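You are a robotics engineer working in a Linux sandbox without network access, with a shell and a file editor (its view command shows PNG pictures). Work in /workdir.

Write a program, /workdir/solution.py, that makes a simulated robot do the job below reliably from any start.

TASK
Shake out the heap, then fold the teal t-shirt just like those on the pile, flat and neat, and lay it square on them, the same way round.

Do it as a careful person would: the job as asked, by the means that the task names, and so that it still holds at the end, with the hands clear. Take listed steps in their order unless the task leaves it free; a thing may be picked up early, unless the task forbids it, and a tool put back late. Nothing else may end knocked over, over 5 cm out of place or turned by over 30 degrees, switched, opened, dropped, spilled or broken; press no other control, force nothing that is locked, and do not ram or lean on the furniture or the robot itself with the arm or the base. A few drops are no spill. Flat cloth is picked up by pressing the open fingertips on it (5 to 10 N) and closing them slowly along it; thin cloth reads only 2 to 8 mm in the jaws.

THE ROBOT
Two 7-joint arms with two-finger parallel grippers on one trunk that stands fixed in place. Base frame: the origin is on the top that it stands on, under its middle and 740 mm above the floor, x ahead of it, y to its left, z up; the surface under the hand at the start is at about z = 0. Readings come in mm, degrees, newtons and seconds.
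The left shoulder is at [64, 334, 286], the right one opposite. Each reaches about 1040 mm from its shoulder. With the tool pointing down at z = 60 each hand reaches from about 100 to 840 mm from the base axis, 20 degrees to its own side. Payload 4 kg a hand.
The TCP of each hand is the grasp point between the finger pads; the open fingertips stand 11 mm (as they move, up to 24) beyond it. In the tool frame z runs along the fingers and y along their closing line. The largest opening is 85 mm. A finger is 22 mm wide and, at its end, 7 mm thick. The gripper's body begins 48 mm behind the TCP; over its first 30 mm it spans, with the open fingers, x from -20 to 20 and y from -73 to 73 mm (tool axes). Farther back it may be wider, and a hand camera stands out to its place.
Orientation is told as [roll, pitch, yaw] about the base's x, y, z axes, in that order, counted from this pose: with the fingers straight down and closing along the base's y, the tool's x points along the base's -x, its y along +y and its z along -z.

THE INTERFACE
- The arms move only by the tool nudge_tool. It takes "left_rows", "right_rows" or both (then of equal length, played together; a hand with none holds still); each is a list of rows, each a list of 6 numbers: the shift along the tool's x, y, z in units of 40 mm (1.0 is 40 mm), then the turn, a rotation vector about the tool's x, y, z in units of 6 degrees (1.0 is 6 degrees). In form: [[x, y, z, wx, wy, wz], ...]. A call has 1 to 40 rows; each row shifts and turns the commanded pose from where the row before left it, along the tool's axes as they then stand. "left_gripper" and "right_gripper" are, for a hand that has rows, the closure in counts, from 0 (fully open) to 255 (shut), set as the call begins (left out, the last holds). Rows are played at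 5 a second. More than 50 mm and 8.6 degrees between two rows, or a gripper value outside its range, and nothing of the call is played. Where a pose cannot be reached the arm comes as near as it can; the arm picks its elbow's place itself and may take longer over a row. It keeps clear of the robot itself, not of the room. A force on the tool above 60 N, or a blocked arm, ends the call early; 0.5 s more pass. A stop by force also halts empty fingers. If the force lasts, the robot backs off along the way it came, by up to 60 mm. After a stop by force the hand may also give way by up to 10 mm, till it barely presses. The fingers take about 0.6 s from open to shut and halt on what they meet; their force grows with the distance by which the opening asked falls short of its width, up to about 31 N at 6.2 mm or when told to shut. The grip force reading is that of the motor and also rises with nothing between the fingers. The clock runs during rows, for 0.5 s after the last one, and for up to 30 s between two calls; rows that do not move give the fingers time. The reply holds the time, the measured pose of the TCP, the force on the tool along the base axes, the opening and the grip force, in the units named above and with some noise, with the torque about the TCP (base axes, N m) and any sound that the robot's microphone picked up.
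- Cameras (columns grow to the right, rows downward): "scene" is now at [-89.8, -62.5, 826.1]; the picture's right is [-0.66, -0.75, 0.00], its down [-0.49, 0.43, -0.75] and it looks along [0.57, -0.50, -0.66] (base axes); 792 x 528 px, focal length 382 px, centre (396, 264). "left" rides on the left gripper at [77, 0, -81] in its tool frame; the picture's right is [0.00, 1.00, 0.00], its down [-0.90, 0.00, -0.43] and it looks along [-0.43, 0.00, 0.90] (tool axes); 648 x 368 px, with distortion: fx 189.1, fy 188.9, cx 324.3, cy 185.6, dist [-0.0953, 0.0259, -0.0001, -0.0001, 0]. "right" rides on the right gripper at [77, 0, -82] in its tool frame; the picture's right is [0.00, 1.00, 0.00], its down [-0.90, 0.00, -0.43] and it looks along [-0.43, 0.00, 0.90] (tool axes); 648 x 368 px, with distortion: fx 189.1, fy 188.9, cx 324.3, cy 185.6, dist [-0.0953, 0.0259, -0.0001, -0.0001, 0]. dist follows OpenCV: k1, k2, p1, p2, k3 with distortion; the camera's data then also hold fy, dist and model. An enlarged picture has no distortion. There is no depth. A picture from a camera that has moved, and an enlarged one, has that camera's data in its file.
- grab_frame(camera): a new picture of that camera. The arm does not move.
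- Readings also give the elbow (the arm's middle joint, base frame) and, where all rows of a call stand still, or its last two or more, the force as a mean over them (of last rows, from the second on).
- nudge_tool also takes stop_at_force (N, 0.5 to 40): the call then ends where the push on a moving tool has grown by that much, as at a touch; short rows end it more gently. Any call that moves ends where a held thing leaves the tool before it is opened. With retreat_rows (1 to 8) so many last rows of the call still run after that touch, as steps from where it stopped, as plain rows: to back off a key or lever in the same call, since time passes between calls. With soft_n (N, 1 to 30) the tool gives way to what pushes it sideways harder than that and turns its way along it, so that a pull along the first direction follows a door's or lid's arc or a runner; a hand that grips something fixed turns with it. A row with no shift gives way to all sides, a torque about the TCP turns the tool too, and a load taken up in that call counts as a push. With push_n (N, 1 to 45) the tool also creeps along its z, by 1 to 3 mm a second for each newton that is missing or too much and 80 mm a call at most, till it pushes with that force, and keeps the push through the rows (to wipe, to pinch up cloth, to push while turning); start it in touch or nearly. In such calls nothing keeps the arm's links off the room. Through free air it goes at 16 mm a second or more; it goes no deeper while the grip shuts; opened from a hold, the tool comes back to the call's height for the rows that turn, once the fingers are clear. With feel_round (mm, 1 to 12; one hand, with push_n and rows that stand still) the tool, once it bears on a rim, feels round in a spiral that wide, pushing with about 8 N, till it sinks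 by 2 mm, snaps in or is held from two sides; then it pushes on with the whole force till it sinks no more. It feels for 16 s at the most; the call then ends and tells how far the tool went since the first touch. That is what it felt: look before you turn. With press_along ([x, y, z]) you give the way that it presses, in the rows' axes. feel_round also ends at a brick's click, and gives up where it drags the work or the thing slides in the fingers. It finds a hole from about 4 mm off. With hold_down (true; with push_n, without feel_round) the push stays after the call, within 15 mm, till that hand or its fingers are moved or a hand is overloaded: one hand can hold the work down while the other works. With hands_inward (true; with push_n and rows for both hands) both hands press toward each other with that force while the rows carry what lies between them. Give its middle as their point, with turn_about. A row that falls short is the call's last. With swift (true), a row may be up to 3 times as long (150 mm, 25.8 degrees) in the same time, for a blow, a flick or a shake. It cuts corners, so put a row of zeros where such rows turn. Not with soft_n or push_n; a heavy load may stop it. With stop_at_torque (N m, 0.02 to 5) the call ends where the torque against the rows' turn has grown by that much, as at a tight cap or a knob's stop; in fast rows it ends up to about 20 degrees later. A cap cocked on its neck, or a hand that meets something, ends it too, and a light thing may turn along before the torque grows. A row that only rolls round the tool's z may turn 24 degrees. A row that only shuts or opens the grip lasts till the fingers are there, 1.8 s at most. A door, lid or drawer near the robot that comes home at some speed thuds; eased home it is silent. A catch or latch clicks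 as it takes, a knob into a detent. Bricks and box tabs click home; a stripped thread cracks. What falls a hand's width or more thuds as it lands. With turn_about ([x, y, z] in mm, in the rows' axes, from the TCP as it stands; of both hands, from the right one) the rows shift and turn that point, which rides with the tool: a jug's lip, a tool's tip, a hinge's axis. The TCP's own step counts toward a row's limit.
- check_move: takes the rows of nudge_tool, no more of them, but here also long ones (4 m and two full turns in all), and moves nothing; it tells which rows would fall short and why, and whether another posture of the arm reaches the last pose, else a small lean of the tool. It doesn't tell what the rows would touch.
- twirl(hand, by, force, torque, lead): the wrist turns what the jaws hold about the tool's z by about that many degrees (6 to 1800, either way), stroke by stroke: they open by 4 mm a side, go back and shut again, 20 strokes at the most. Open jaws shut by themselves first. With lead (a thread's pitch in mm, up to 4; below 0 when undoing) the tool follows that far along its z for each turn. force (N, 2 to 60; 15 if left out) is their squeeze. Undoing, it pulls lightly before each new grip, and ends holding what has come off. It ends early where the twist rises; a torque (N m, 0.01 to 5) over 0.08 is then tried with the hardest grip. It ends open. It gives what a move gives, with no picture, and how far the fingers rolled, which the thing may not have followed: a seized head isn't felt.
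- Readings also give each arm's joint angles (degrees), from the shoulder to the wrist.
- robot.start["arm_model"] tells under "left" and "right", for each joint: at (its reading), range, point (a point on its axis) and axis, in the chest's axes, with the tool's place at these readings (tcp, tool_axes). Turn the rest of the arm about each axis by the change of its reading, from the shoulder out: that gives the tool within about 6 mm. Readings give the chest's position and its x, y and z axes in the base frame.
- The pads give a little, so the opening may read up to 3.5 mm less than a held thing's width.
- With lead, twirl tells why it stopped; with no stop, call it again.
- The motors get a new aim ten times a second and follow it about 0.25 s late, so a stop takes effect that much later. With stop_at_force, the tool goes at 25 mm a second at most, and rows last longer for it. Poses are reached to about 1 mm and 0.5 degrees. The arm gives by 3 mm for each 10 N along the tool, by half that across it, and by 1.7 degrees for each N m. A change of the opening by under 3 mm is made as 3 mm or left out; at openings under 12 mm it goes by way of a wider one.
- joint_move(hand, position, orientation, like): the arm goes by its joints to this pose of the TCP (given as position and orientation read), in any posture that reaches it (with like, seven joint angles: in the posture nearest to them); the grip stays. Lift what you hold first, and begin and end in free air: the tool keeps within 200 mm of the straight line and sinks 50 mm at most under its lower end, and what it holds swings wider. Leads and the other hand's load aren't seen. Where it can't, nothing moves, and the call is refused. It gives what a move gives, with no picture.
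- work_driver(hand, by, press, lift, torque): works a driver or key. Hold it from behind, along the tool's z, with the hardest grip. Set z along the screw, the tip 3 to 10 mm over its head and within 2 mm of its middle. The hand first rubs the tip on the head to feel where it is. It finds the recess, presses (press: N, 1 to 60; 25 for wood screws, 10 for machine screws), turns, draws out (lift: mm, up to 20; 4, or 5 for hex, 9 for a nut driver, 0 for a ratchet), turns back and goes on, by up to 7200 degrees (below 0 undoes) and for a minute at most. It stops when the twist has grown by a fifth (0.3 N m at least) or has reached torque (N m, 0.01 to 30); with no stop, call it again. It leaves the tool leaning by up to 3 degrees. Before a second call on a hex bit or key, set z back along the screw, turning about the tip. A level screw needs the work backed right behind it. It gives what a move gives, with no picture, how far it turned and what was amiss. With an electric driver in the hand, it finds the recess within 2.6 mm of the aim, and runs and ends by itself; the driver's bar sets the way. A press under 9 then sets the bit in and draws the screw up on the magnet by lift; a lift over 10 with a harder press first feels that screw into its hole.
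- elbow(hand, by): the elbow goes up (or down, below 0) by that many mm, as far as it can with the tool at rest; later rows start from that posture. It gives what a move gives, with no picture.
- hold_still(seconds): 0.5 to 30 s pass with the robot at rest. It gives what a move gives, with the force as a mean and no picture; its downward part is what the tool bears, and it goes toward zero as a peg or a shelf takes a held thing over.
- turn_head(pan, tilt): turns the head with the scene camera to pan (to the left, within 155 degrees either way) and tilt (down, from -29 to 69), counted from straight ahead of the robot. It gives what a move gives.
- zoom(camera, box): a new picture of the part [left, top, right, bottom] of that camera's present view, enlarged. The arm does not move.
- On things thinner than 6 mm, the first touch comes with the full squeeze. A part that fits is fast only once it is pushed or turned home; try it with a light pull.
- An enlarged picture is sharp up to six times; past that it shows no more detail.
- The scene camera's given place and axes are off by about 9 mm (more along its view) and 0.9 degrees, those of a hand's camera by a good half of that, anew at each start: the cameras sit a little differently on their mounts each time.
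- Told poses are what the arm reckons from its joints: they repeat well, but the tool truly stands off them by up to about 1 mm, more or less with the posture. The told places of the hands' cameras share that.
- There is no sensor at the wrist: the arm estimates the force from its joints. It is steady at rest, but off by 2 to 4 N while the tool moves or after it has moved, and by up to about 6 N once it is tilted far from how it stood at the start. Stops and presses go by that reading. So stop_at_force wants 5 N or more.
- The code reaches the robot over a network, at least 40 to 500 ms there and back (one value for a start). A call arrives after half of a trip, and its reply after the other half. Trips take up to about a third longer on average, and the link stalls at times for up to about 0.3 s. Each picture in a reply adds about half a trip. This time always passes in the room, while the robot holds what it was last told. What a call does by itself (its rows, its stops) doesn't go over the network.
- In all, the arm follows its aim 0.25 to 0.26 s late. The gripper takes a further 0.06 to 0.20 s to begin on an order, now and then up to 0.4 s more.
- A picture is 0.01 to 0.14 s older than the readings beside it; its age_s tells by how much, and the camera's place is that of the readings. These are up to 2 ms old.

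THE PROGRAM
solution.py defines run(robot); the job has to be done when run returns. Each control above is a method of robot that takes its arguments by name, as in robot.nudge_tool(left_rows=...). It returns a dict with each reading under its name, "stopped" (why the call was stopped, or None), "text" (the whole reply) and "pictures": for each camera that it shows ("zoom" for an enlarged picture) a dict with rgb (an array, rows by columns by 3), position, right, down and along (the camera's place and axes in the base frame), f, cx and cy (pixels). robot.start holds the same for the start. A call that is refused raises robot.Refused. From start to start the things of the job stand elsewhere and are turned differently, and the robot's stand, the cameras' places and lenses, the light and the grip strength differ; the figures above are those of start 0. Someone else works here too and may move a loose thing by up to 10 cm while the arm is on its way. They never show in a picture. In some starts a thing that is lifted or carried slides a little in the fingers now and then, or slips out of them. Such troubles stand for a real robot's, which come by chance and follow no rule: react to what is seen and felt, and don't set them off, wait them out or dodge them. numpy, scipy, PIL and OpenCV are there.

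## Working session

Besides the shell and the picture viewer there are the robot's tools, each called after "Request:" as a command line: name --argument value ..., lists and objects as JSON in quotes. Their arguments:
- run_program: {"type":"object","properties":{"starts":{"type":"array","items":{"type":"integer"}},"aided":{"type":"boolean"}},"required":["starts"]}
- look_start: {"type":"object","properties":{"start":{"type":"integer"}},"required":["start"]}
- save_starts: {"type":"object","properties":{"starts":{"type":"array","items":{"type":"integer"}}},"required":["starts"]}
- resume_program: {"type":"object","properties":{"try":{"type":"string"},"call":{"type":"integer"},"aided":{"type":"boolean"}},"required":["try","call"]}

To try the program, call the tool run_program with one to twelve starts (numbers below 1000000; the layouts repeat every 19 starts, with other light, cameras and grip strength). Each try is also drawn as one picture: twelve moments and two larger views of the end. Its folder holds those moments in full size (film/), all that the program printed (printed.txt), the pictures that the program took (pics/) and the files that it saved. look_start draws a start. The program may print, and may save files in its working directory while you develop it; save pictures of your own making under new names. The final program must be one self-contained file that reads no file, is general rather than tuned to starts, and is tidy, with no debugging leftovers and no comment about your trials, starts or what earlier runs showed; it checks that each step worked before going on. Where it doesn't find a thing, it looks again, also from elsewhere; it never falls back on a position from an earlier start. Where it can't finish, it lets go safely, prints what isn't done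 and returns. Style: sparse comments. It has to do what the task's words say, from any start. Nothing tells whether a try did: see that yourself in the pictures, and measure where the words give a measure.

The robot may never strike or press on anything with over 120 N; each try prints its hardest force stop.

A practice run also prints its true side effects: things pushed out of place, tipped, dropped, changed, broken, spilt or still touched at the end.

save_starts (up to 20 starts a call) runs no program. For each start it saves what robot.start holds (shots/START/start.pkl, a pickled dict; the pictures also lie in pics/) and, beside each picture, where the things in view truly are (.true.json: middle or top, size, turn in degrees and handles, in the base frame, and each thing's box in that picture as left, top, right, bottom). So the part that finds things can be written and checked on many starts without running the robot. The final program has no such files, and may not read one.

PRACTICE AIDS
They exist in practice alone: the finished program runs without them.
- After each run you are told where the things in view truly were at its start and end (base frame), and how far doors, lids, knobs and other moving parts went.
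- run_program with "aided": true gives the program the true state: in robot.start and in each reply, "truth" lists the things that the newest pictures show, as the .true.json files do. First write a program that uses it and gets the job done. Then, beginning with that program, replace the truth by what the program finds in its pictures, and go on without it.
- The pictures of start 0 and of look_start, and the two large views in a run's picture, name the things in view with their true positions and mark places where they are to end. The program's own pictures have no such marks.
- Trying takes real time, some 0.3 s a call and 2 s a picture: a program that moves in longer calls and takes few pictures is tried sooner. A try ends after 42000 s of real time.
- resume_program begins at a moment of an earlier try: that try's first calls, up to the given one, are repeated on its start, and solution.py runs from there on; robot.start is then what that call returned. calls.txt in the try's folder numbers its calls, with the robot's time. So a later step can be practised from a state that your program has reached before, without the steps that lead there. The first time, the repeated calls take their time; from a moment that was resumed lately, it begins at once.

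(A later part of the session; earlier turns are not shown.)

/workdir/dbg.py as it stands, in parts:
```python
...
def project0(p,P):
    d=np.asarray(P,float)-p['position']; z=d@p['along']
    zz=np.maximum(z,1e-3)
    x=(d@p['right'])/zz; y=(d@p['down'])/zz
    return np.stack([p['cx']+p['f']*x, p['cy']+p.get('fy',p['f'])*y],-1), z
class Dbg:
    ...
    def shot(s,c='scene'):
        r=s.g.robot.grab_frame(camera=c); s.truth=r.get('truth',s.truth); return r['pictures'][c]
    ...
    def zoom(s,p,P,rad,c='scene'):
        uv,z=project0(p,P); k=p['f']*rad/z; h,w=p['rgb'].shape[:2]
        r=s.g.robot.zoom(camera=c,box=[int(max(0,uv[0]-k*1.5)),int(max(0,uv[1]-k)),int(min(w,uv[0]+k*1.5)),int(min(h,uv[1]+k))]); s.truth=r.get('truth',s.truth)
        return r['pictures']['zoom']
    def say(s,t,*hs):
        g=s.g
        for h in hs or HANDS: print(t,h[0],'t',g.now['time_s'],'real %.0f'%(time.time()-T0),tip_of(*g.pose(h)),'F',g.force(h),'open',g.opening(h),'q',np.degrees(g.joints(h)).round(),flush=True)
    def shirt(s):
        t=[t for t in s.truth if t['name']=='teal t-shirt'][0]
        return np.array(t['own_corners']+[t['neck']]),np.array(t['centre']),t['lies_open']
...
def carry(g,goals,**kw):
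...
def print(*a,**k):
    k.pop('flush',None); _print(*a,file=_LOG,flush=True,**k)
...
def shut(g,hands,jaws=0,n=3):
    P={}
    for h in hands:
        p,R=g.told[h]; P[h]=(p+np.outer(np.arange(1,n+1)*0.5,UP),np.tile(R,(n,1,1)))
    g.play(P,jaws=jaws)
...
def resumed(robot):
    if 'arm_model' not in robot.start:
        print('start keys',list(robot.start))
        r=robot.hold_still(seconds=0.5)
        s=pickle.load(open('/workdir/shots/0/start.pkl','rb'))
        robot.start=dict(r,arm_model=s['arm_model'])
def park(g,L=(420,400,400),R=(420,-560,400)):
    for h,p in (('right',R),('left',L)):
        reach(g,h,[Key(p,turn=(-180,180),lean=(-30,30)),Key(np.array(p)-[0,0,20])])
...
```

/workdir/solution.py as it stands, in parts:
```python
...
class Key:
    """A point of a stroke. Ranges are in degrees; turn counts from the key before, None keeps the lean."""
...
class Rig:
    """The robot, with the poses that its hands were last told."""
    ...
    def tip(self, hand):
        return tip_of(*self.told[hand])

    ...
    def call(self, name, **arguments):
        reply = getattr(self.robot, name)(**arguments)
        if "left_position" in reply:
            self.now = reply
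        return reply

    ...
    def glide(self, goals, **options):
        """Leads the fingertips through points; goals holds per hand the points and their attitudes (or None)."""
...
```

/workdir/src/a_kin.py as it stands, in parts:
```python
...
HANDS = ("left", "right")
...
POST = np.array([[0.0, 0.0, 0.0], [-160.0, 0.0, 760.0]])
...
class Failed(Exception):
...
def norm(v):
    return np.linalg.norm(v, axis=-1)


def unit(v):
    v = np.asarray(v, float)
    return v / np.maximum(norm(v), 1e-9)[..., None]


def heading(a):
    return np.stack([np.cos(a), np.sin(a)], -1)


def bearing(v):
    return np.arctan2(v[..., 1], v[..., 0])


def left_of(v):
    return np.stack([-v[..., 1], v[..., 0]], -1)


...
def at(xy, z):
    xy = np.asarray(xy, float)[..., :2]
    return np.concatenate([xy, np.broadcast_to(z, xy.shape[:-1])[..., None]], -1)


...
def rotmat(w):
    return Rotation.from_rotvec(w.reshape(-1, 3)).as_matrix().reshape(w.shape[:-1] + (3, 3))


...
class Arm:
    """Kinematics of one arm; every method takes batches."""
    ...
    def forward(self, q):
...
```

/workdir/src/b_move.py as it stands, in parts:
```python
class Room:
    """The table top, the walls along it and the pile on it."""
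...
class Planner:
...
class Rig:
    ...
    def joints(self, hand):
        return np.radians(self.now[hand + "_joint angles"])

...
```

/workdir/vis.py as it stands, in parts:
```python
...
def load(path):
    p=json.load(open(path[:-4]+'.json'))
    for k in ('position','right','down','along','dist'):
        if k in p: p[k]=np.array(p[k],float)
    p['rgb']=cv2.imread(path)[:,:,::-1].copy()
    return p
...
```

View /workdir/v/a.png

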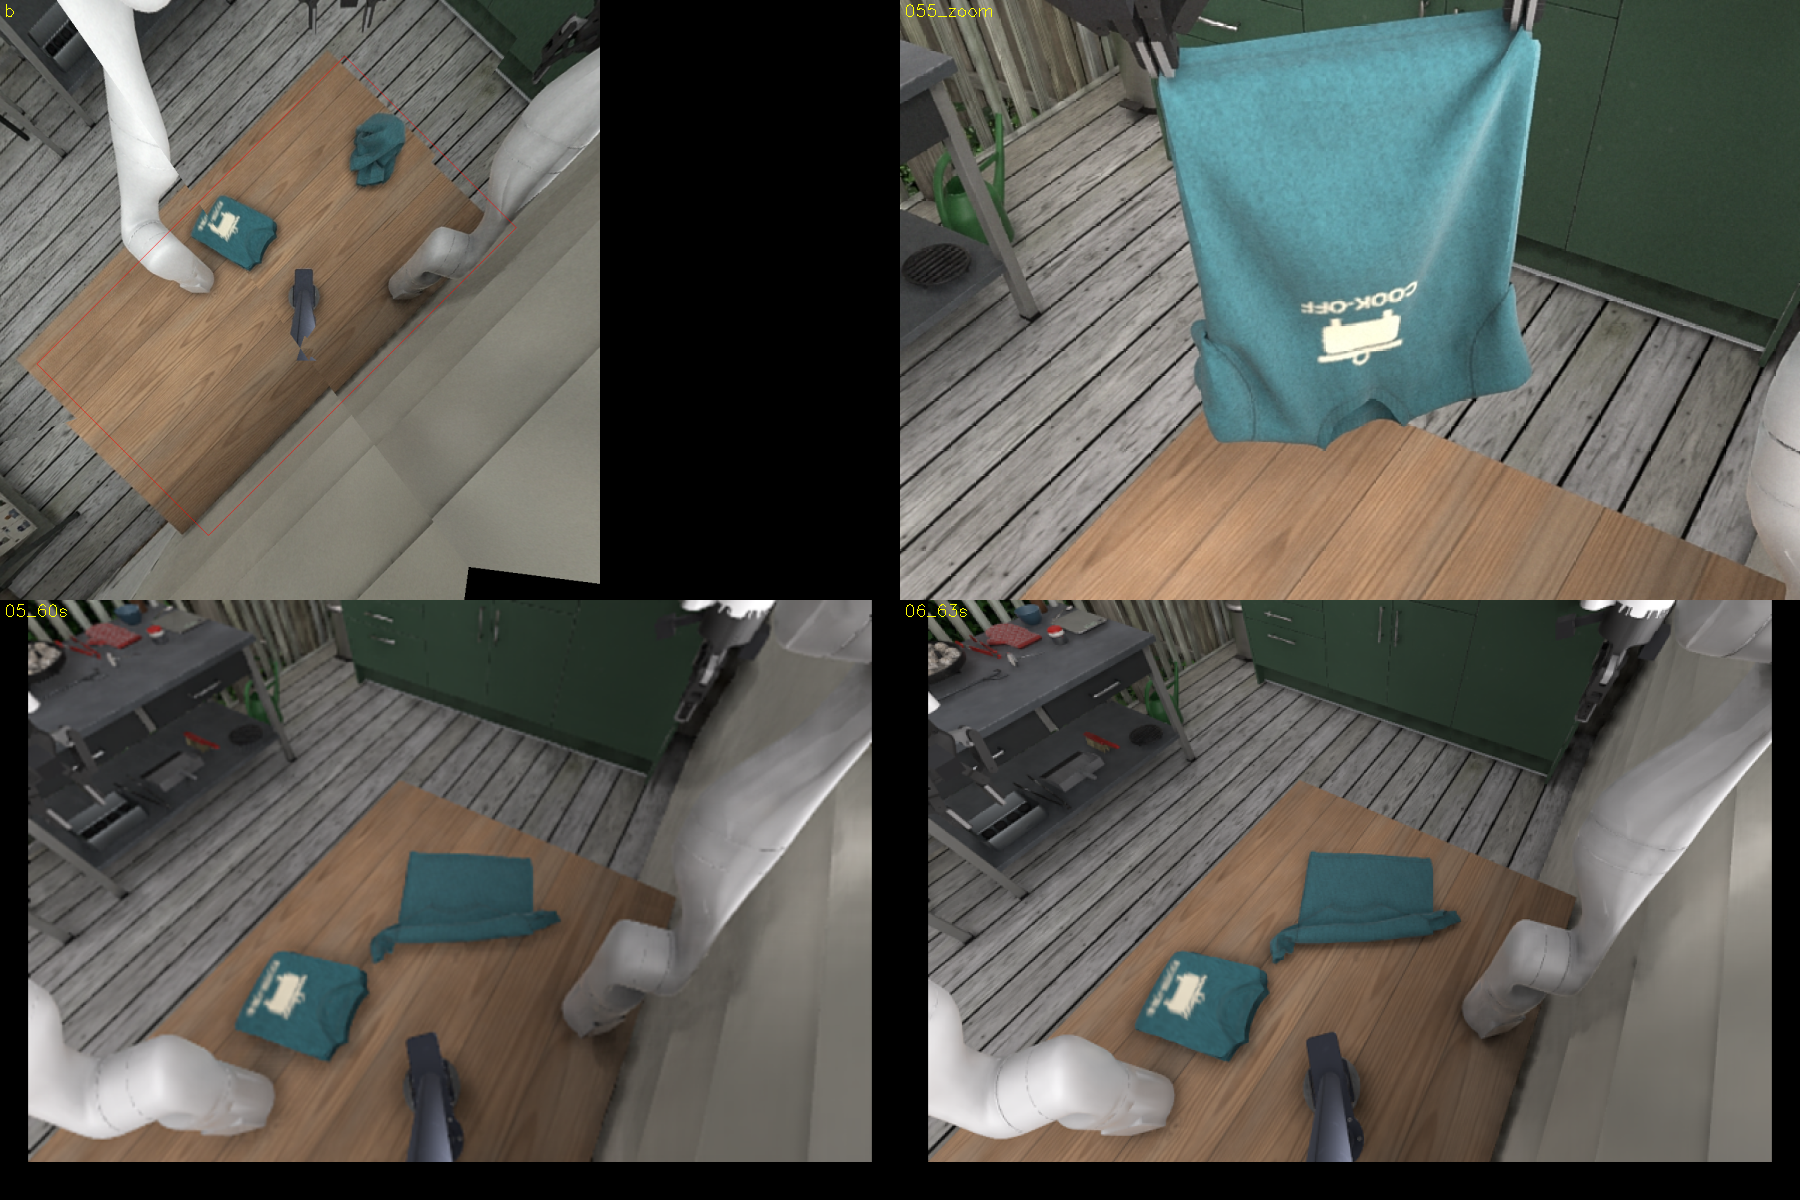

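```bash
cd /workdir; cat > src/c_see.py <<'E'


class Grid:
    """A square of the table seen from above; rows run along x, columns along y."""

    def __init__(self, middle, reach, cell):
        self.cell, self.origin = cell, np.asarray(middle, float)[:2] - reach
        self.n = int(2 * reach / cell)
        self.xy = self.origin + cell * np.moveaxis(np.indices((self.n, self.n)), 0, -1)

    def index(self, xy):
        return (xy[..., :2] - self.origin) / self.cell

    def read(self, image, xy, outside=None):
        mode = {"mode": "nearest"} if outside is None else {"cval": outside}
        return ndimage.map_coordinates(image, np.moveaxis(self.index(xy), -1, 0).reshape(2, -1), order=1, **mode).reshape(xy.shape[:-1])

    def outline(self, mask):
        curves = cv2.findContours(mask.astype(np.uint8), cv2.RETR_EXTERNAL, cv2.CHAIN_APPROX_NONE)[0]
        return self.origin + self.cell * max(curves, key=len)[:, 0, ::-1]

    def depth(self, mask):
        """Distance from the mask's edge, negative outside."""
        inside, outside = ndimage.distance_transform_edt(mask), ndimage.distance_transform_edt(~mask)
        return self.cell * np.where(mask, inside - 0.5, 0.5 - outside)


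class View:
    """A picture with its camera's place, corrected by the error of that camera's mount."""

    def __init__(self, picture, camera, mounts, balls):
        self.picture, self.camera, self.mounts, self.balls = picture, camera, mounts, balls
        self.rgb = np.ascontiguousarray(picture["rgb"]).astype(np.float32)
        self.lens = np.array([picture["f"], picture.get("fy", picture["f"])]), np.array([picture["cx"], picture["cy"]]) - 0.5

    def frame(self, error=None):
        error = self.mounts[self.camera] if error is None else error
        axes = unit([self.picture[k] for k in ("right", "down", "along")]).T
        return np.array(self.picture["position"], float) + axes @ error[:3], axes @ rotmat(error[3:])

    def project(self, points):
        eye, axes = self.frame()
        d = (points - eye) @ axes
        uv = d[..., :2] / np.maximum(d[..., 2:], 1e-3)
        if self.picture.get("dist") is not None:
            r2 = np.minimum((uv ** 2).sum(-1, keepdims=True), 9)
            uv = uv * (1 + self.picture["dist"][0] * r2 + self.picture["dist"][1] * r2 ** 2)
        return uv * self.lens[0] + self.lens[1]

    def seen(self, points):
        """Which of the points are in the picture and not behind the robot."""
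        uv, eye = self.project(points), self.frame()[0]
        shown = ((uv > 2) & (uv < np.array(self.rgb.shape[1::-1]) - 3)).all(-1)
        far = norm(points - eye)
        rays = (points - eye) / far[..., None]
        for ball in self.balls:
            d = norm(ball[:3] - eye)
            if d > ball[3]:
                along = rays @ (ball[:3] - eye)
                shown &= (along < math.sqrt(d * d - ball[3] ** 2)) | (along > far + ball[3])
        return shown

    def top(self, grid, z=0.0):
        """The picture as it would look on a plane at height z, and where that is seen."""
        points = at(grid.xy, z)
        uv = self.project(points).astype(np.float32)
        coarse = self.seen(points[::2, ::2]).astype(np.uint8)
        seen = cv2.erode(coarse.repeat(2, 0).repeat(2, 1)[:grid.n, :grid.n], np.ones((3, 3))) > 0
        return cv2.remap(self.rgb, uv[..., 0], uv[..., 1], cv2.INTER_LINEAR), seen


def tints(rgb):
    """Log ratios of green and of blue to red."""
    v = np.log(cv2.GaussianBlur(rgb, (0, 0), 0.7) + 4)
    return v[..., 1:] - v[..., :1]


def wood_tint(tint, where):
    sample = tint[where]
    warm = sample[sample[:, 1] <= np.percentile(sample[:, 1], 50)]
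    return np.median(warm, 0)


def is_wood(tint, wood):
    return (np.abs(tint - wood) < (0.15, 0.22)).all(-1)


def is_teal(tint, wood):
    t = tint - wood
    return (t[..., 0] > 0.6) & (t[..., 1] > 0.9) & (t[..., 1] > t[..., 0] + 0.08)


def find_table(views):
    """The table under the robot as a Room; a side beyond which no floor boards show is a wall."""
    grid = Grid((0, 0), 1250, 6.0)
    tops = [v.top(grid) for v in views]
    near = norm(grid.xy) < 330
    shades = [tints(rgb) for rgb, _ in tops]
    wood = wood_tint(np.array(shades), np.array([seen & near for _, seen in tops]))
    votes = sum(seen * np.where(is_wood(t, wood), 1.0, np.where(is_teal(t, wood), 0.0, -1.0)) for t, (_, seen) in zip(shades, tops))
    known = votes != 0
    points, votes = grid.xy[known], np.sign(votes[known])

    def fit(angle):
        axes = np.array([heading(angle), left_of(heading(angle))])
        local, ends = points @ axes.T, np.array([[-200.0, 200.0]] * 2)
        bins = np.arange(-1800, 1801, 3)
        for k in (0, 1, 0, 1):
            band = (local[:, 1 - k] > ends[1 - k, 0]) & (local[:, 1 - k] < ends[1 - k, 1])
            total = np.r_[0, np.cumsum(np.histogram(local[band, k], bins, weights=votes[band])[0])]
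            low, high = np.where(bins < 0, total, np.inf).argmin(), np.where(bins > 0, total, -np.inf).argmax()
            ends[k] = bins[low], bins[high]
        return total[high] - total[low], angle, axes, ends

    best = max((fit(a) for a in np.radians(np.arange(0, 90, 3))), key=lambda f: f[0])
    _, _, axes, ends = max((fit(best[1] + a) for a in np.radians(np.arange(-2.5, 2.6, 0.25))), key=lambda f: f[0])
    if np.diff(ends).min() < 450:
        raise Failed("the table top was not found")
    local, sides = grid.xy @ axes.T, []
    for k, end in np.ndindex(2, 2):
        beyond = (local[..., k] - ends[k, end]) * (2 * end - 1)
        strip = (beyond > 50) & (beyond < 250) & (local[..., 1 - k] > ends[1 - k, 0]) & (local[..., 1 - k] < ends[1 - k, 1])
        grain = []
        for rgb, seen in tops:
            grey = np.log(rgb.mean(-1) + 4)
            grain.append(np.abs(cv2.GaussianBlur(grey, (0, 0), 0.7) - cv2.GaussianBlur(grey, (0, 0), 2.5))[strip & seen])
        grain = np.concatenate(grain)
        sides.append((np.median(grain) if len(grain) > 200 else 0.0, axes[k] * (2 * end - 1), abs(ends[k, end])))
    boards = max(s[0] for s in sides)
    return Room(ends.mean(1) @ axes, axes, np.diff(ends)[:, 0] / 2, [s[1:] for s in sides if s[0] < 0.35 * boards])


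def grain_matches(a, b, grid):
    """Places where the grain of two top views agrees: point in a, point in b, weight matrix."""
    found, half, reach = [], 24, 20
    for i in range(half + reach, grid.n - half - reach, 30):
        for j in range(half + reach, grid.n - half - reach, 30):
            patch = np.s_[i - half:i + half + 1, j - half:j + half + 1]
            if a[1][patch].mean() < 0.9 or b[1][patch].mean() < 0.9:
                continue
            window = b[0][i - half - reach:i + half + reach + 1, j - half - reach:j + half + reach + 1]
            fit = cv2.matchTemplate(window, a[0][patch], cv2.TM_CCOEFF_NORMED)
            u, v = np.unravel_index(fit.argmax(), fit.shape)
            if fit[u, v] < 0.55 or min(u, v) < 2 or max(u, v) > 2 * reach - 2:
                continue
            du, dv = np.mgrid[-2:3, -2:3].reshape(2, -1)
            c = np.linalg.lstsq(np.stack([du * du / 2, du * dv, dv * dv / 2, du, dv, 1 + 0 * du], 1), fit[u + du, v + dv], rcond=None)[0]
            bend, ways = np.linalg.eigh(-np.array([[c[0], c[1]], [c[1], c[2]]]))
            bend = np.maximum(bend - 0.004, 1e-5)
            shift = np.array([u, v]) - reach + np.clip(ways @ (ways.T @ c[3:5] / (bend + 0.004)), -1, 1)
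            found.append((grid.xy[i, j], grid.xy[i, j] + grid.cell * shift, np.sqrt(bend / 0.1)[:, None] * ways.T))
    return found


def calibrate(views, room, mounts):
    """Finds the cameras' mount errors by making the table's grain agree between the views."""
    grid, names = Grid((200, 0), 750, 2.0), sorted(mounts)
    inside = room.inside(grid.xy) > 20
    spread = np.array([np.r_[[6.0] * 3, [0.011] * 3] * (1 if n == "scene" else 0.6) for n in names])
    for _ in range(2):
        tops = []
        for v in views:
            rgb, seen = v.top(grid)
            tint, good = tints(rgb), seen & inside
            if good.any():
                good &= cv2.erode(cv2.medianBlur(is_wood(tint, wood_tint(tint, good)).astype(np.uint8), 5), np.ones((9, 9))) > 0
            grey = np.log(rgb.mean(-1) + 4)
            tops.append(((cv2.GaussianBlur(grey, (0, 0), 1.0) - cv2.GaussianBlur(grey, (0, 0), 5.0)) * good, good))
        pairs = []
        for a, b in zip(*np.triu_indices(len(views), 1)):
            found = grain_matches(tops[a], tops[b], grid)
            if len(found) >= 4:
                ends = [(views[k], (at([f[side] for f in found], 0) - views[k].frame()[0]) @ views[k].frame()[1]) for side, k in enumerate((a, b))]
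                pairs.append((ends, np.array([f[2] for f in found])))
        if not pairs:
            return

        def misfit(x):
            errors, out = dict(zip(names, x.reshape(-1, 6) * spread)), [x]
            for ends, weight in pairs:
                hits = []
                for view, rays in ends:
                    eye, axes = view.frame(errors[view.camera])
                    rays = rays @ axes.T
                    hits.append(eye[:2] - eye[2] * rays[:, :2] / rays[:, 2:])
                out.append((weight @ (hits[0] - hits[1])[..., None]).ravel())
            return np.concatenate(out)

        x = (np.array([mounts[n] for n in names]) / spread).ravel()
        for loss in ("soft_l1", "cauchy"):
            x = optimize.least_squares(misfit, x, loss=loss, f_scale=1.0, max_nfev=25).x
        mounts.update(zip(names, x.reshape(-1, 6) * spread))


FINGER_BALLS = np.array([(0, s * y, z, r) for s in (-1, 1) for y, z, r in ((45, 0, 19), (50, -25, 24), (55, -50, 27), (20, 8, 19), (22, -20, 24), (15, -55, 36))], float)


def robot_balls(arms, joints, camera):
    """Balls (x, y, z, radius) that cover the robot, as it may hide the table from a camera."""
    balls = [np.r_[POST[0] + t * (POST[1] - POST[0]), 32] for t in np.linspace(0, 0.8, 18)]
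    balls += [np.r_[x, 0, 10, 42] for x in (-55, -15, 25, 50)]
    for h, arm in arms.items():
        p, R, points, _ = arm.forward(joints[h])
        balls += [np.r_[arm.shoulder[:2], z, 58] for z in np.linspace(0, 230, 7)]
        for a, b, r0, r1 in ((1, 3, 76, 76), (3, 5, 70, 66)):
            balls += [np.r_[points[a] * (1 - t) + points[b] * t, r0 * (1 - t) + r1 * t] for t in np.linspace(0, 1, 9)]
        if camera != h:
            balls += [np.r_[p + R @ b[:3], b[3] + 14] for b in np.array(Arm.TOOL_BALLS, float)]
        balls += [np.r_[p + R @ b[:3], b[3]] for b in FINGER_BALLS]
    return np.array(balls)
E
cat > offl.py <<'E'
import glob,json,pickle,time,os
for f in sorted(glob.glob('/workdir/src/[a-y]_*.py')): exec(compile(open(f).read(),f,'exec'))
np.set_printoptions(precision=1,suppress=True,linewidth=170)
def loadpic(path):
    p=json.load(open(path[:-4]+'.json')); p['rgb']=cv2.imread(path)[:,:,::-1].copy(); return p
def startof(i): return pickle.load(open(f'/workdir/shots/{i%19}/start.pkl','rb'))
def show(im): return np.ascontiguousarray(np.clip(im,0,255).astype('u1')[::-1,::-1,::-1])
def pix(grid,xy): 
    i=grid.n-1-grid.index(np.asarray(xy,float)); return np.round(i[...,::-1]).astype(np.int32)
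def tile(ims,cols,out='v/a.png'):
    ims=list(ims)
    while len(ims)%cols: ims.append(ims[0]*0)
    cv2.imwrite(out,np.vstack([np.hstack(ims[i:i+cols]) for i in range(0,len(ims),cols)]))
E
cat > t1.py <<'E'
exec(open('offl.py').read())
rooms={}
for i in range(19):
    s=startof(i); P=Planner(s); mounts={n:np.zeros(6) for n in ('scene','left','right')}
    q={h:np.radians(s[h+'_joint angles']) for h in HANDS}
    d=glob.glob(f'runs/00[45]_start{i}/pics')[0]
    views=[View(loadpic(f),c,mounts,robot_balls(P.arms,q,c)) for c in ('scene','left','right') for f in sorted(glob.glob(d+f'/*{c}.png'))]
    t=time.time(); r0=find_table(views[:5]); t1=time.time()
    calibrate(views,r0,mounts); t2=time.time(); r=find_table(views[:5])
    print(i,'%.1f'%np.degrees(bearing(r.axes[0])),2*r0.half,2*r.half,r.middle,r.walls,'%.1f %.1f'%(t1-t,t2-t1),*[np.r_[m[:3],np.degrees(m[3:])] for m in mounts.values()][:1])
    rooms[i]=(r.middle,r.axes,r.half,r.walls)
pickle.dump(rooms,open('rooms.pkl','wb'))
E
python3 t1.py
```

```text
0 45.0 [ 807. 1458.] [ 825. 1479.] [233.3 -61.5] [(array([-0.7, -0.7]), np.float64(291.0))] 0.8 3.7 [-2.5 -2.3 -8.1  0.4  1.  -0. ]
1 45.0 [ 828. 1509.] [ 819. 1476.] [-47.7 -64.7] [(array([-0.7, -0.7]), np.float64(489.0))] 0.8 3.6 [ 2.6 10.1 -2.1 -0.2  0.  -0.4]
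2 0.2 [ 798. 1467.] [ 819. 1476.] [171.  342.7] [(array([-1., -0.]), np.float64(237.0))] 0.8 3.7 [-5.2 -0.8  3.9  0.5 -0.4  0.4]
3 0.2 [ 810. 1464.] [ 819. 1476.] [171.  342.7] [(array([-1., -0.]), np.float64(237.0))] 0.7 3.3 [  1.6  -1.6 -11.8  -0.   -0.1  -0.5]
4 -0.2 [1461.  804.] [ 819. 1473.] [172.7  42.7] [(array([-1.,  0.]), np.float64(237.0))] 0.8 3.2 [-0.4  0.   4.9  0.6 -1.3 -0.3]
5 0.0 [1452.  819.] [1482.  822.] [-339.  -27.] [(array([ 0., -1.]), np.float64(438.0))] 0.8 3.4 [  7.6  -0.3 -22.3   0.1  -0.9   0.1]
6 45.0 [ 822. 1479.] [ 819. 1476.] [  92.3 -132.6] [(array([-0.7, -0.7]), np.float64(438.0))] 0.8 3.2 [-3.4  7.5 -1.8  0.3  0.3 -0.1]
7 45.0 [ 819. 1473.] [ 819. 1467.] [95.5 80.6] [(array([-0.7, -0.7]), np.float64(285.0))] 0.8 3.9 [ 0.9  3.7 -1.2  0.1 -0.2 -0.1]
8 0.0 [1440.  813.] [1476.  816.] [-240.  -30.] [(array([ 0., -1.]), np.float64(438.0))] 0.8 3.0 [-0.3  0.8  0.4  1.  -0.  -0.2]
9 -0.2 [ 822. 1467.] [ 813. 1470.] [169.7  41.3] [(array([-1.,  0.]), np.float64(237.0))] 0.7 3.1 [-4.3 -2.7 14.4  0.1 -0.3 -0.7]
10 45.0 [ 810. 1464.] [ 825. 1485.] [ 21.2 150.6] [(array([-0.7, -0.7]), np.float64(291.0))] 0.8 3.8 [  1.8   1.9 -15.7   0.1  -0.9   0.7]
11 45.0 [ 813. 1449.] [ 819. 1476.] [ 24.4 -64.7] [(array([-0.7, -0.7]), np.float64(438.0))] 0.8 3.4 [ 0.  -0.6 -3.1  0.5 -0.6 -0.3]
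12 0.0 [ 843. 1500.] [ 816. 1470.] [174.  39.] [(array([-1., -0.]), np.float64(234.0))] 0.7 3.6 [ 6.1 -2.5 10.  -0.8 -0.  -0.6]
13 45.0 [ 810. 1458.] [ 819. 1476.] [236.5 -60.5] [(array([-0.7, -0.7]), np.float64(285.0))] 0.8 3.8 [-1.8  4.5  5.1  1.  -1.2 -0.1]
14 0.0 [1377.  789.] [1470.  822.] [-243.  -27.] [(array([ 0., -1.]), np.float64(438.0))] 0.8 3.1 [-10.3 -14.    1.6   1.2  -0.4   0.4]
15 0.0 [ 807. 1500.] [ 810. 1470.] [171. 339.] [(array([-1., -0.]), np.float64(234.0))] 0.7 3.8 [-10.9  -5.3  22.7  -0.1  -0.2   0.5]
16 0.0 [1434.  807.] [1464.  810.] [-240.  -27.] [(array([ 0., -1.]), np.float64(432.0))] 0.8 3.4 [-5.9  3.6 -3.6  0.6 -0.7 -0.2]
17 0.2 [1485.  819.] [1476.  819.] [-239.9  -26.5] [(array([ 0., -1.]), np.float64(435.0))] 0.8 3.3 [11.2  3.8 13.4  0.3  0.4  0.3]
18 0.0 [ 810. 1479.] [ 816. 1476.] [174. 240.] [(array([-1., -0.]), np.float64(234.0))] 0.8 3.7 [  5.6  -2.2 -23.4  -0.7   0.    0.6]
```

```bash
cd /workdir; cat >> dbg.py <<'E'
def room_of(i): return Room(*pickle.load(open('/workdir/rooms.pkl','rb'))[i%19])
E
cat > mk.sh <<'E'
cd /workdir; cat src/[a-y]_*.py dbg.py exp.py > solution.py; python3 -m py_compile solution.py; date
E
cat > exp.py <<'E'
def run(robot):
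    resumed(robot)
    g=Rig(robot); d=Dbg(g); g.plan.room=room_of(10)
    d.shot(); C,mid,_=d.shirt()
    e=unit((C[1]-C[0])[:2]); n=left_of(e); n*=np.sign(n@(mid-C[0])[:2])
    pts={'left':C[1][:2]-e*16+n*14,'right':C[0][:2]+e*16+n*14}
    yaw=np.degrees(bearing(n))
    for h in HANDS: reach(g,h,[Key(at(pts[h],130),turn=yaw,lean=(-30,30)),Key(at(pts[h],0))],jaws=30)
    g.glide({h:(at(pts[h],0),None) for h in HANDS}); shut(g,HANDS); d.say('shut')
    W=278; y0=-130
    S=(('left',1),('right',-1))
    carry(g,{h:[Key(at(pts[h],100)),Key([600,y0+s*W/2,440],**F),Key([690,y0+s*W/2,430],**F),Key([620,y0+s*W/2,370],**F),Key([450,y0+s*W/2,190],**F),Key([340,y0+s*W/2,50],**F),Key([260,y0+s*W/2,8],**F)] for h,s in S},speed=280); d.say('laid')
    shut(g,HANDS,45)
    g.glide({h:(g.tip(h)+[0,0,120],None) for h in HANDS}); d.say('off')
    park(g,R=(520,-500,400))
    p=d.shot(); d.zoom(p,[470,-130,0],230); print(d.shirt())
    g.call('hold_still',seconds=1); d.say('still','right')
E
sh mk.sh
```

```text
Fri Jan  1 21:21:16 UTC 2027
```

Request:
resume_program --try "010_start48" --call 30 --aided true

```text
start 48: the program ran to its end; ended at 109 s after 17 calls; force stops 0; side effects: none; picture: runs/012_start48/film.png
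truly, at the start (base frame, mm): teal t-shirt middle [485.0, -241.0, 32.0], its own corners (two of the hem, then the upper outer ends) [[545.0, -188.0, 1.0], [492.0, -239.0, 1.0], [387.0, -190.0, 1.0], [574.0, -269.0, 1.0]], the middle of its top edge [403.0, -271.0, 5.0], 20% lying open
truly, at the end (base frame, mm): teal t-shirt middle [419.0, -148.0, 6.0], its own corners (two of the hem, then the upper outer ends) [[270.0, -273.0, 13.0], [278.0, 3.0, 10.0], [548.0, 74.0, 1.0], [487.0, -328.0, 6.0]], the middle of its top edge [615.0, -173.0, 5.0], 82% lying open
```

```bash
cd /workdir; r=$(ls -d runs/012*); echo $r; cat $r/log.txt; tail -3 $r/calls.txt; cp $(ls $r/pics/*zoom.png | tail -1) v/a.png
```

```text
runs/012_start48
plan left cost 0.00 fault 0.00 [[161.0, 0.0, 0.0], [161.0, 0.0, 0.0]]
plan right cost 0.00 fault 0.00 [[341.0, -0.0, 0.0], [341.0, -0.0, 0.0]]
shut l t 81.0 real 87 [528.9 -72.    2. ] F [-1.6  0.8  2.2] open 3.1 q [ 41.  58.   0.  66.  -0.  56. -22.]
shut r t 81.0 real 87 [ 441.3 -336.7    2.4] F [2.2 1.7 1.3] open 3.7 q [ -6.  37.  -7. 119.   9.  24. 154.]
carry right cost 13.32 fault 0.90 [[-18.0, 0.0, -0.0], [-18.0, 0.0, -0.0], [-19.0, -13.0, 3.0], [-19.0, -38.0, -2.0], [-30.0, -2.0, 1.0], [-40.0, 51.0, 8.0], [-29.0, 33.0, -25.0], [-10.0, 66.0, -25.0]]
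laid l t 89.8 real 182 [259.1   9.2   9.7] F [0.7 1.  2. ] open 2.8 q [ 65.  36.   4. 119.   4.  26. -65.]
laid r t 89.8 real 182 [ 260.6 -267.3    7.2] F [ 2.7  0.1 -3.1] open 3.1 q [  7.  72. -17.  86.  10.  93. 157.]
off l t 92.5 real 202 [259.5   9.5 130.5] F [-0.8  1.6  0.1] open 45.0 q [ 65.  21.   4. 112.   4.  47. -64.]
off r t 92.5 real 202 [ 259.1 -268.2  129. ] F [ 2.6 -0.1 -4.4] open 45.6 q [  5.  57. -19.  91.   6. 102. 156.]
plan right cost 0.00 fault 0.00 [[168.0, -0.0, 0.0], [168.0, -0.0, 0.0]]
plan left cost 0.00 fault 0.00 [[170.0, 0.0, 0.0], [170.0, 0.0, 0.0]]
(array([[ 270., -273.,   13.],
       [ 278.,    3.,   10.],
       [ 548.,   74.,    1.],
       [ 487., -328.,    6.],
       [ 615., -173.,    5.]]), array([ 419., -148.,    6.]), 0.82)
still r t 108.9 real 215 [ 519.6 -500.2  400.2] F [-1.2  0.3 -3.3] open 45.6 q [-20.  26.   1.  51.  -1. 104.   8.]
45 107.2 s grab_frame
46 107.3 s zoom
47 108.9 s hold_still
```

View /workdir/v/a.png

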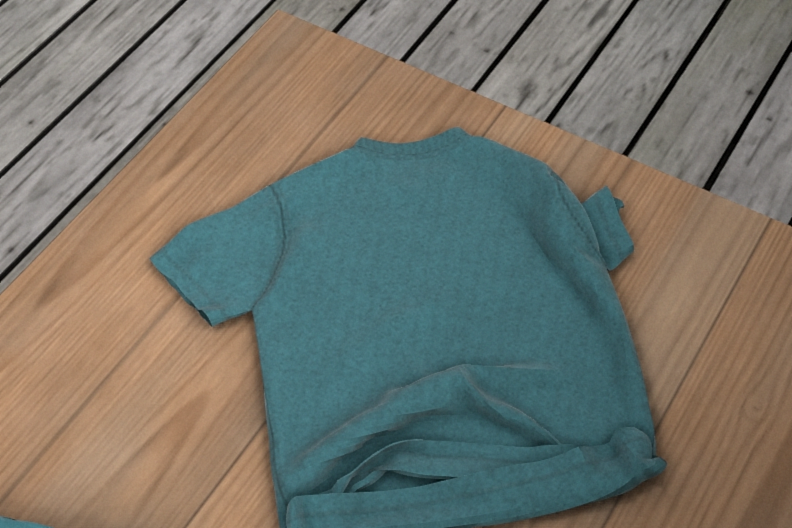

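```bash
cd /workdir && ls -la . src runs | head -120 && cat mk.sh && wc -l src/*.py dbg.py exp.py offl.py
```

```text
.:
total 116
drwxr-xr-x  9 agent agent  4096 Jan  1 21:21 .
drwxr-xr-x 22 root  root   4096 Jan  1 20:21 ..
drwxr-xr-x  2 agent agent  4096 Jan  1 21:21 __pycache__
-rw-r--r--  1 agent agent  3570 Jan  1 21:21 dbg.py
-rw-r--r--  1 agent agent  1004 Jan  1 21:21 exp.py
-rw-r--r--  1 agent agent  1467 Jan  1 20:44 kin0.py
-rw-r--r--  1 agent agent  3757 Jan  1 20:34 lib0.py
-rw-r--r--  1 agent agent   101 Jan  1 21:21 mk.sh
-rw-r--r--  1 agent agent   776 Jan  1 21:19 offl.py
drwxr-xr-x  2 agent agent  4096 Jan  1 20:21 pics
-rw-r--r--  1 agent agent  4522 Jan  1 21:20 rooms.pkl
drwxr-xr-x 44 agent agent  4096 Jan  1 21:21 runs
-rw-r--r--  1 agent agent   658 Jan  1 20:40 sheet.py
drwxr-xr-x 21 agent agent  4096 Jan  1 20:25 shots
-rw-r--r--  1 agent agent 35235 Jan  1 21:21 solution.py
drwxr-xr-x  2 agent agent  4096 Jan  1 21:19 src
drwxr-xr-x  3 agent agent  4096 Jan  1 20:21 start0
-rw-r--r--  1 agent agent   788 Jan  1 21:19 t1.py
drwxr-xr-x  2 agent agent  4096 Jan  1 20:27 v
-rw-r--r--  1 agent agent  1009 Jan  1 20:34 vis.py

runs:
total 176
drwxr-xr-x 44 agent agent 4096 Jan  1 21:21 .
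drwxr-xr-x  9 agent agent 4096 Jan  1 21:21 ..
drwxr-xr-x  4 agent agent 4096 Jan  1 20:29 002_start0
drwxr-xr-x  4 agent agent 4096 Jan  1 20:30 003_start0
drwxr-xr-x  4 agent agent 4096 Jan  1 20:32 004_start0
drwxr-xr-x  4 agent agent 4096 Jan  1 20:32 004_start1
drwxr-xr-x  4 agent agent 4096 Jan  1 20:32 004_start2
drwxr-xr-x  4 agent agent 4096 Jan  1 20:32 004_start3
drwxr-xr-x  4 agent agent 4096 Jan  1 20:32 004_start4
drwxr-xr-x  4 agent agent 4096 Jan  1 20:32 004_start5
drwxr-xr-x  4 agent agent 4096 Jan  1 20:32 004_start6
drwxr-xr-x  4 agent agent 4096 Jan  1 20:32 004_start7
drwxr-xr-x  4 agent agent 4096 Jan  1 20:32 004_start8
drwxr-xr-x  4 agent agent 4096 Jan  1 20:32 004_start9
drwxr-xr-x  4 agent agent 4096 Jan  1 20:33 005_start10
drwxr-xr-x  4 agent agent 4096 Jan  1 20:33 005_start11
drwxr-xr-x  4 agent agent 4096 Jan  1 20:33 005_start12
drwxr-xr-x  4 agent agent 4096 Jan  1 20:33 005_start13
drwxr-xr-x  4 agent agent 4096 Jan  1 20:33 005_start14
drwxr-xr-x  4 agent agent 4096 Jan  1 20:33 005_start15
drwxr-xr-x  4 agent agent 4096 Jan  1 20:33 005_start16
drwxr-xr-x  4 agent agent 4096 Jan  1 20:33 005_start17
drwxr-xr-x  4 agent agent 4096 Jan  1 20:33 005_start18
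drwxr-xr-x  4 agent agent 4096 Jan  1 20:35 006_start18
drwxr-xr-x  4 agent agent 4096 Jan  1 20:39 007_start10
drwxr-xr-x  4 agent agent 4096 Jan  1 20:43 008_start12
drwxr-xr-x  4 agent agent 4096 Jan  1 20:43 008_start4
drwxr-xr-x  4 agent agent 4096 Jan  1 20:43 008_start9
drwxr-xr-x  4 agent agent 4096 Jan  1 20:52 009_start111
drwxr-xr-x  4 agent agent 4096 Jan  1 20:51 009_start16
drwxr-xr-x  4 agent agent 4096 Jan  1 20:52 009_start35
drwxr-xr-x  4 agent agent 4096 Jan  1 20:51 009_start54
drwxr-xr-x  4 agent agent 4096 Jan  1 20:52 009_start73
drwxr-xr-x  4 agent agent 4096 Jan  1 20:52 009_start92
drwxr-xr-x  4 agent agent 4096 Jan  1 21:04 010_start10
drwxr-xr-x  4 agent agent 4096 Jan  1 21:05 010_start105
drwxr-xr-x  4 agent agent 4096 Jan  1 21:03 010_start124
drwxr-xr-x  4 agent agent 4096 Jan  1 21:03 010_start143
drwxr-xr-x  4 agent agent 4096 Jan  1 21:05 010_start29
drwxr-xr-x  4 agent agent 4096 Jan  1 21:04 010_start48
drwxr-xr-x  4 agent agent 4096 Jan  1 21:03 010_start67
drwxr-xr-x  4 agent agent 4096 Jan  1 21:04 010_start86
drwxr-xr-x  4 agent agent 4096 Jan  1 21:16 011_start48
drwxr-xr-x  4 agent agent 4096 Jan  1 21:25 012_start48

src:
total 44
drwxr-xr-x 2 agent agent  4096 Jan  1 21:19 .
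drwxr-xr-x 9 agent agent  4096 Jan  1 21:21 ..
-rw-r--r-- 1 agent agent  6828 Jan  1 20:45 a_kin.py
-rw-r--r-- 1 agent agent 13300 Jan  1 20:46 b_move.py
-rw-r--r-- 1 agent agent 10533 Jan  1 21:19 c_see.py
cd /workdir; cat src/[a-y]_*.py dbg.py exp.py > solution.py; python3 -m py_compile solution.py; date
  174 src/a_kin.py
  275 src/b_move.py
  210 src/c_see.py
   69 dbg.py
   17 exp.py
   13 offl.py
  758 total
```

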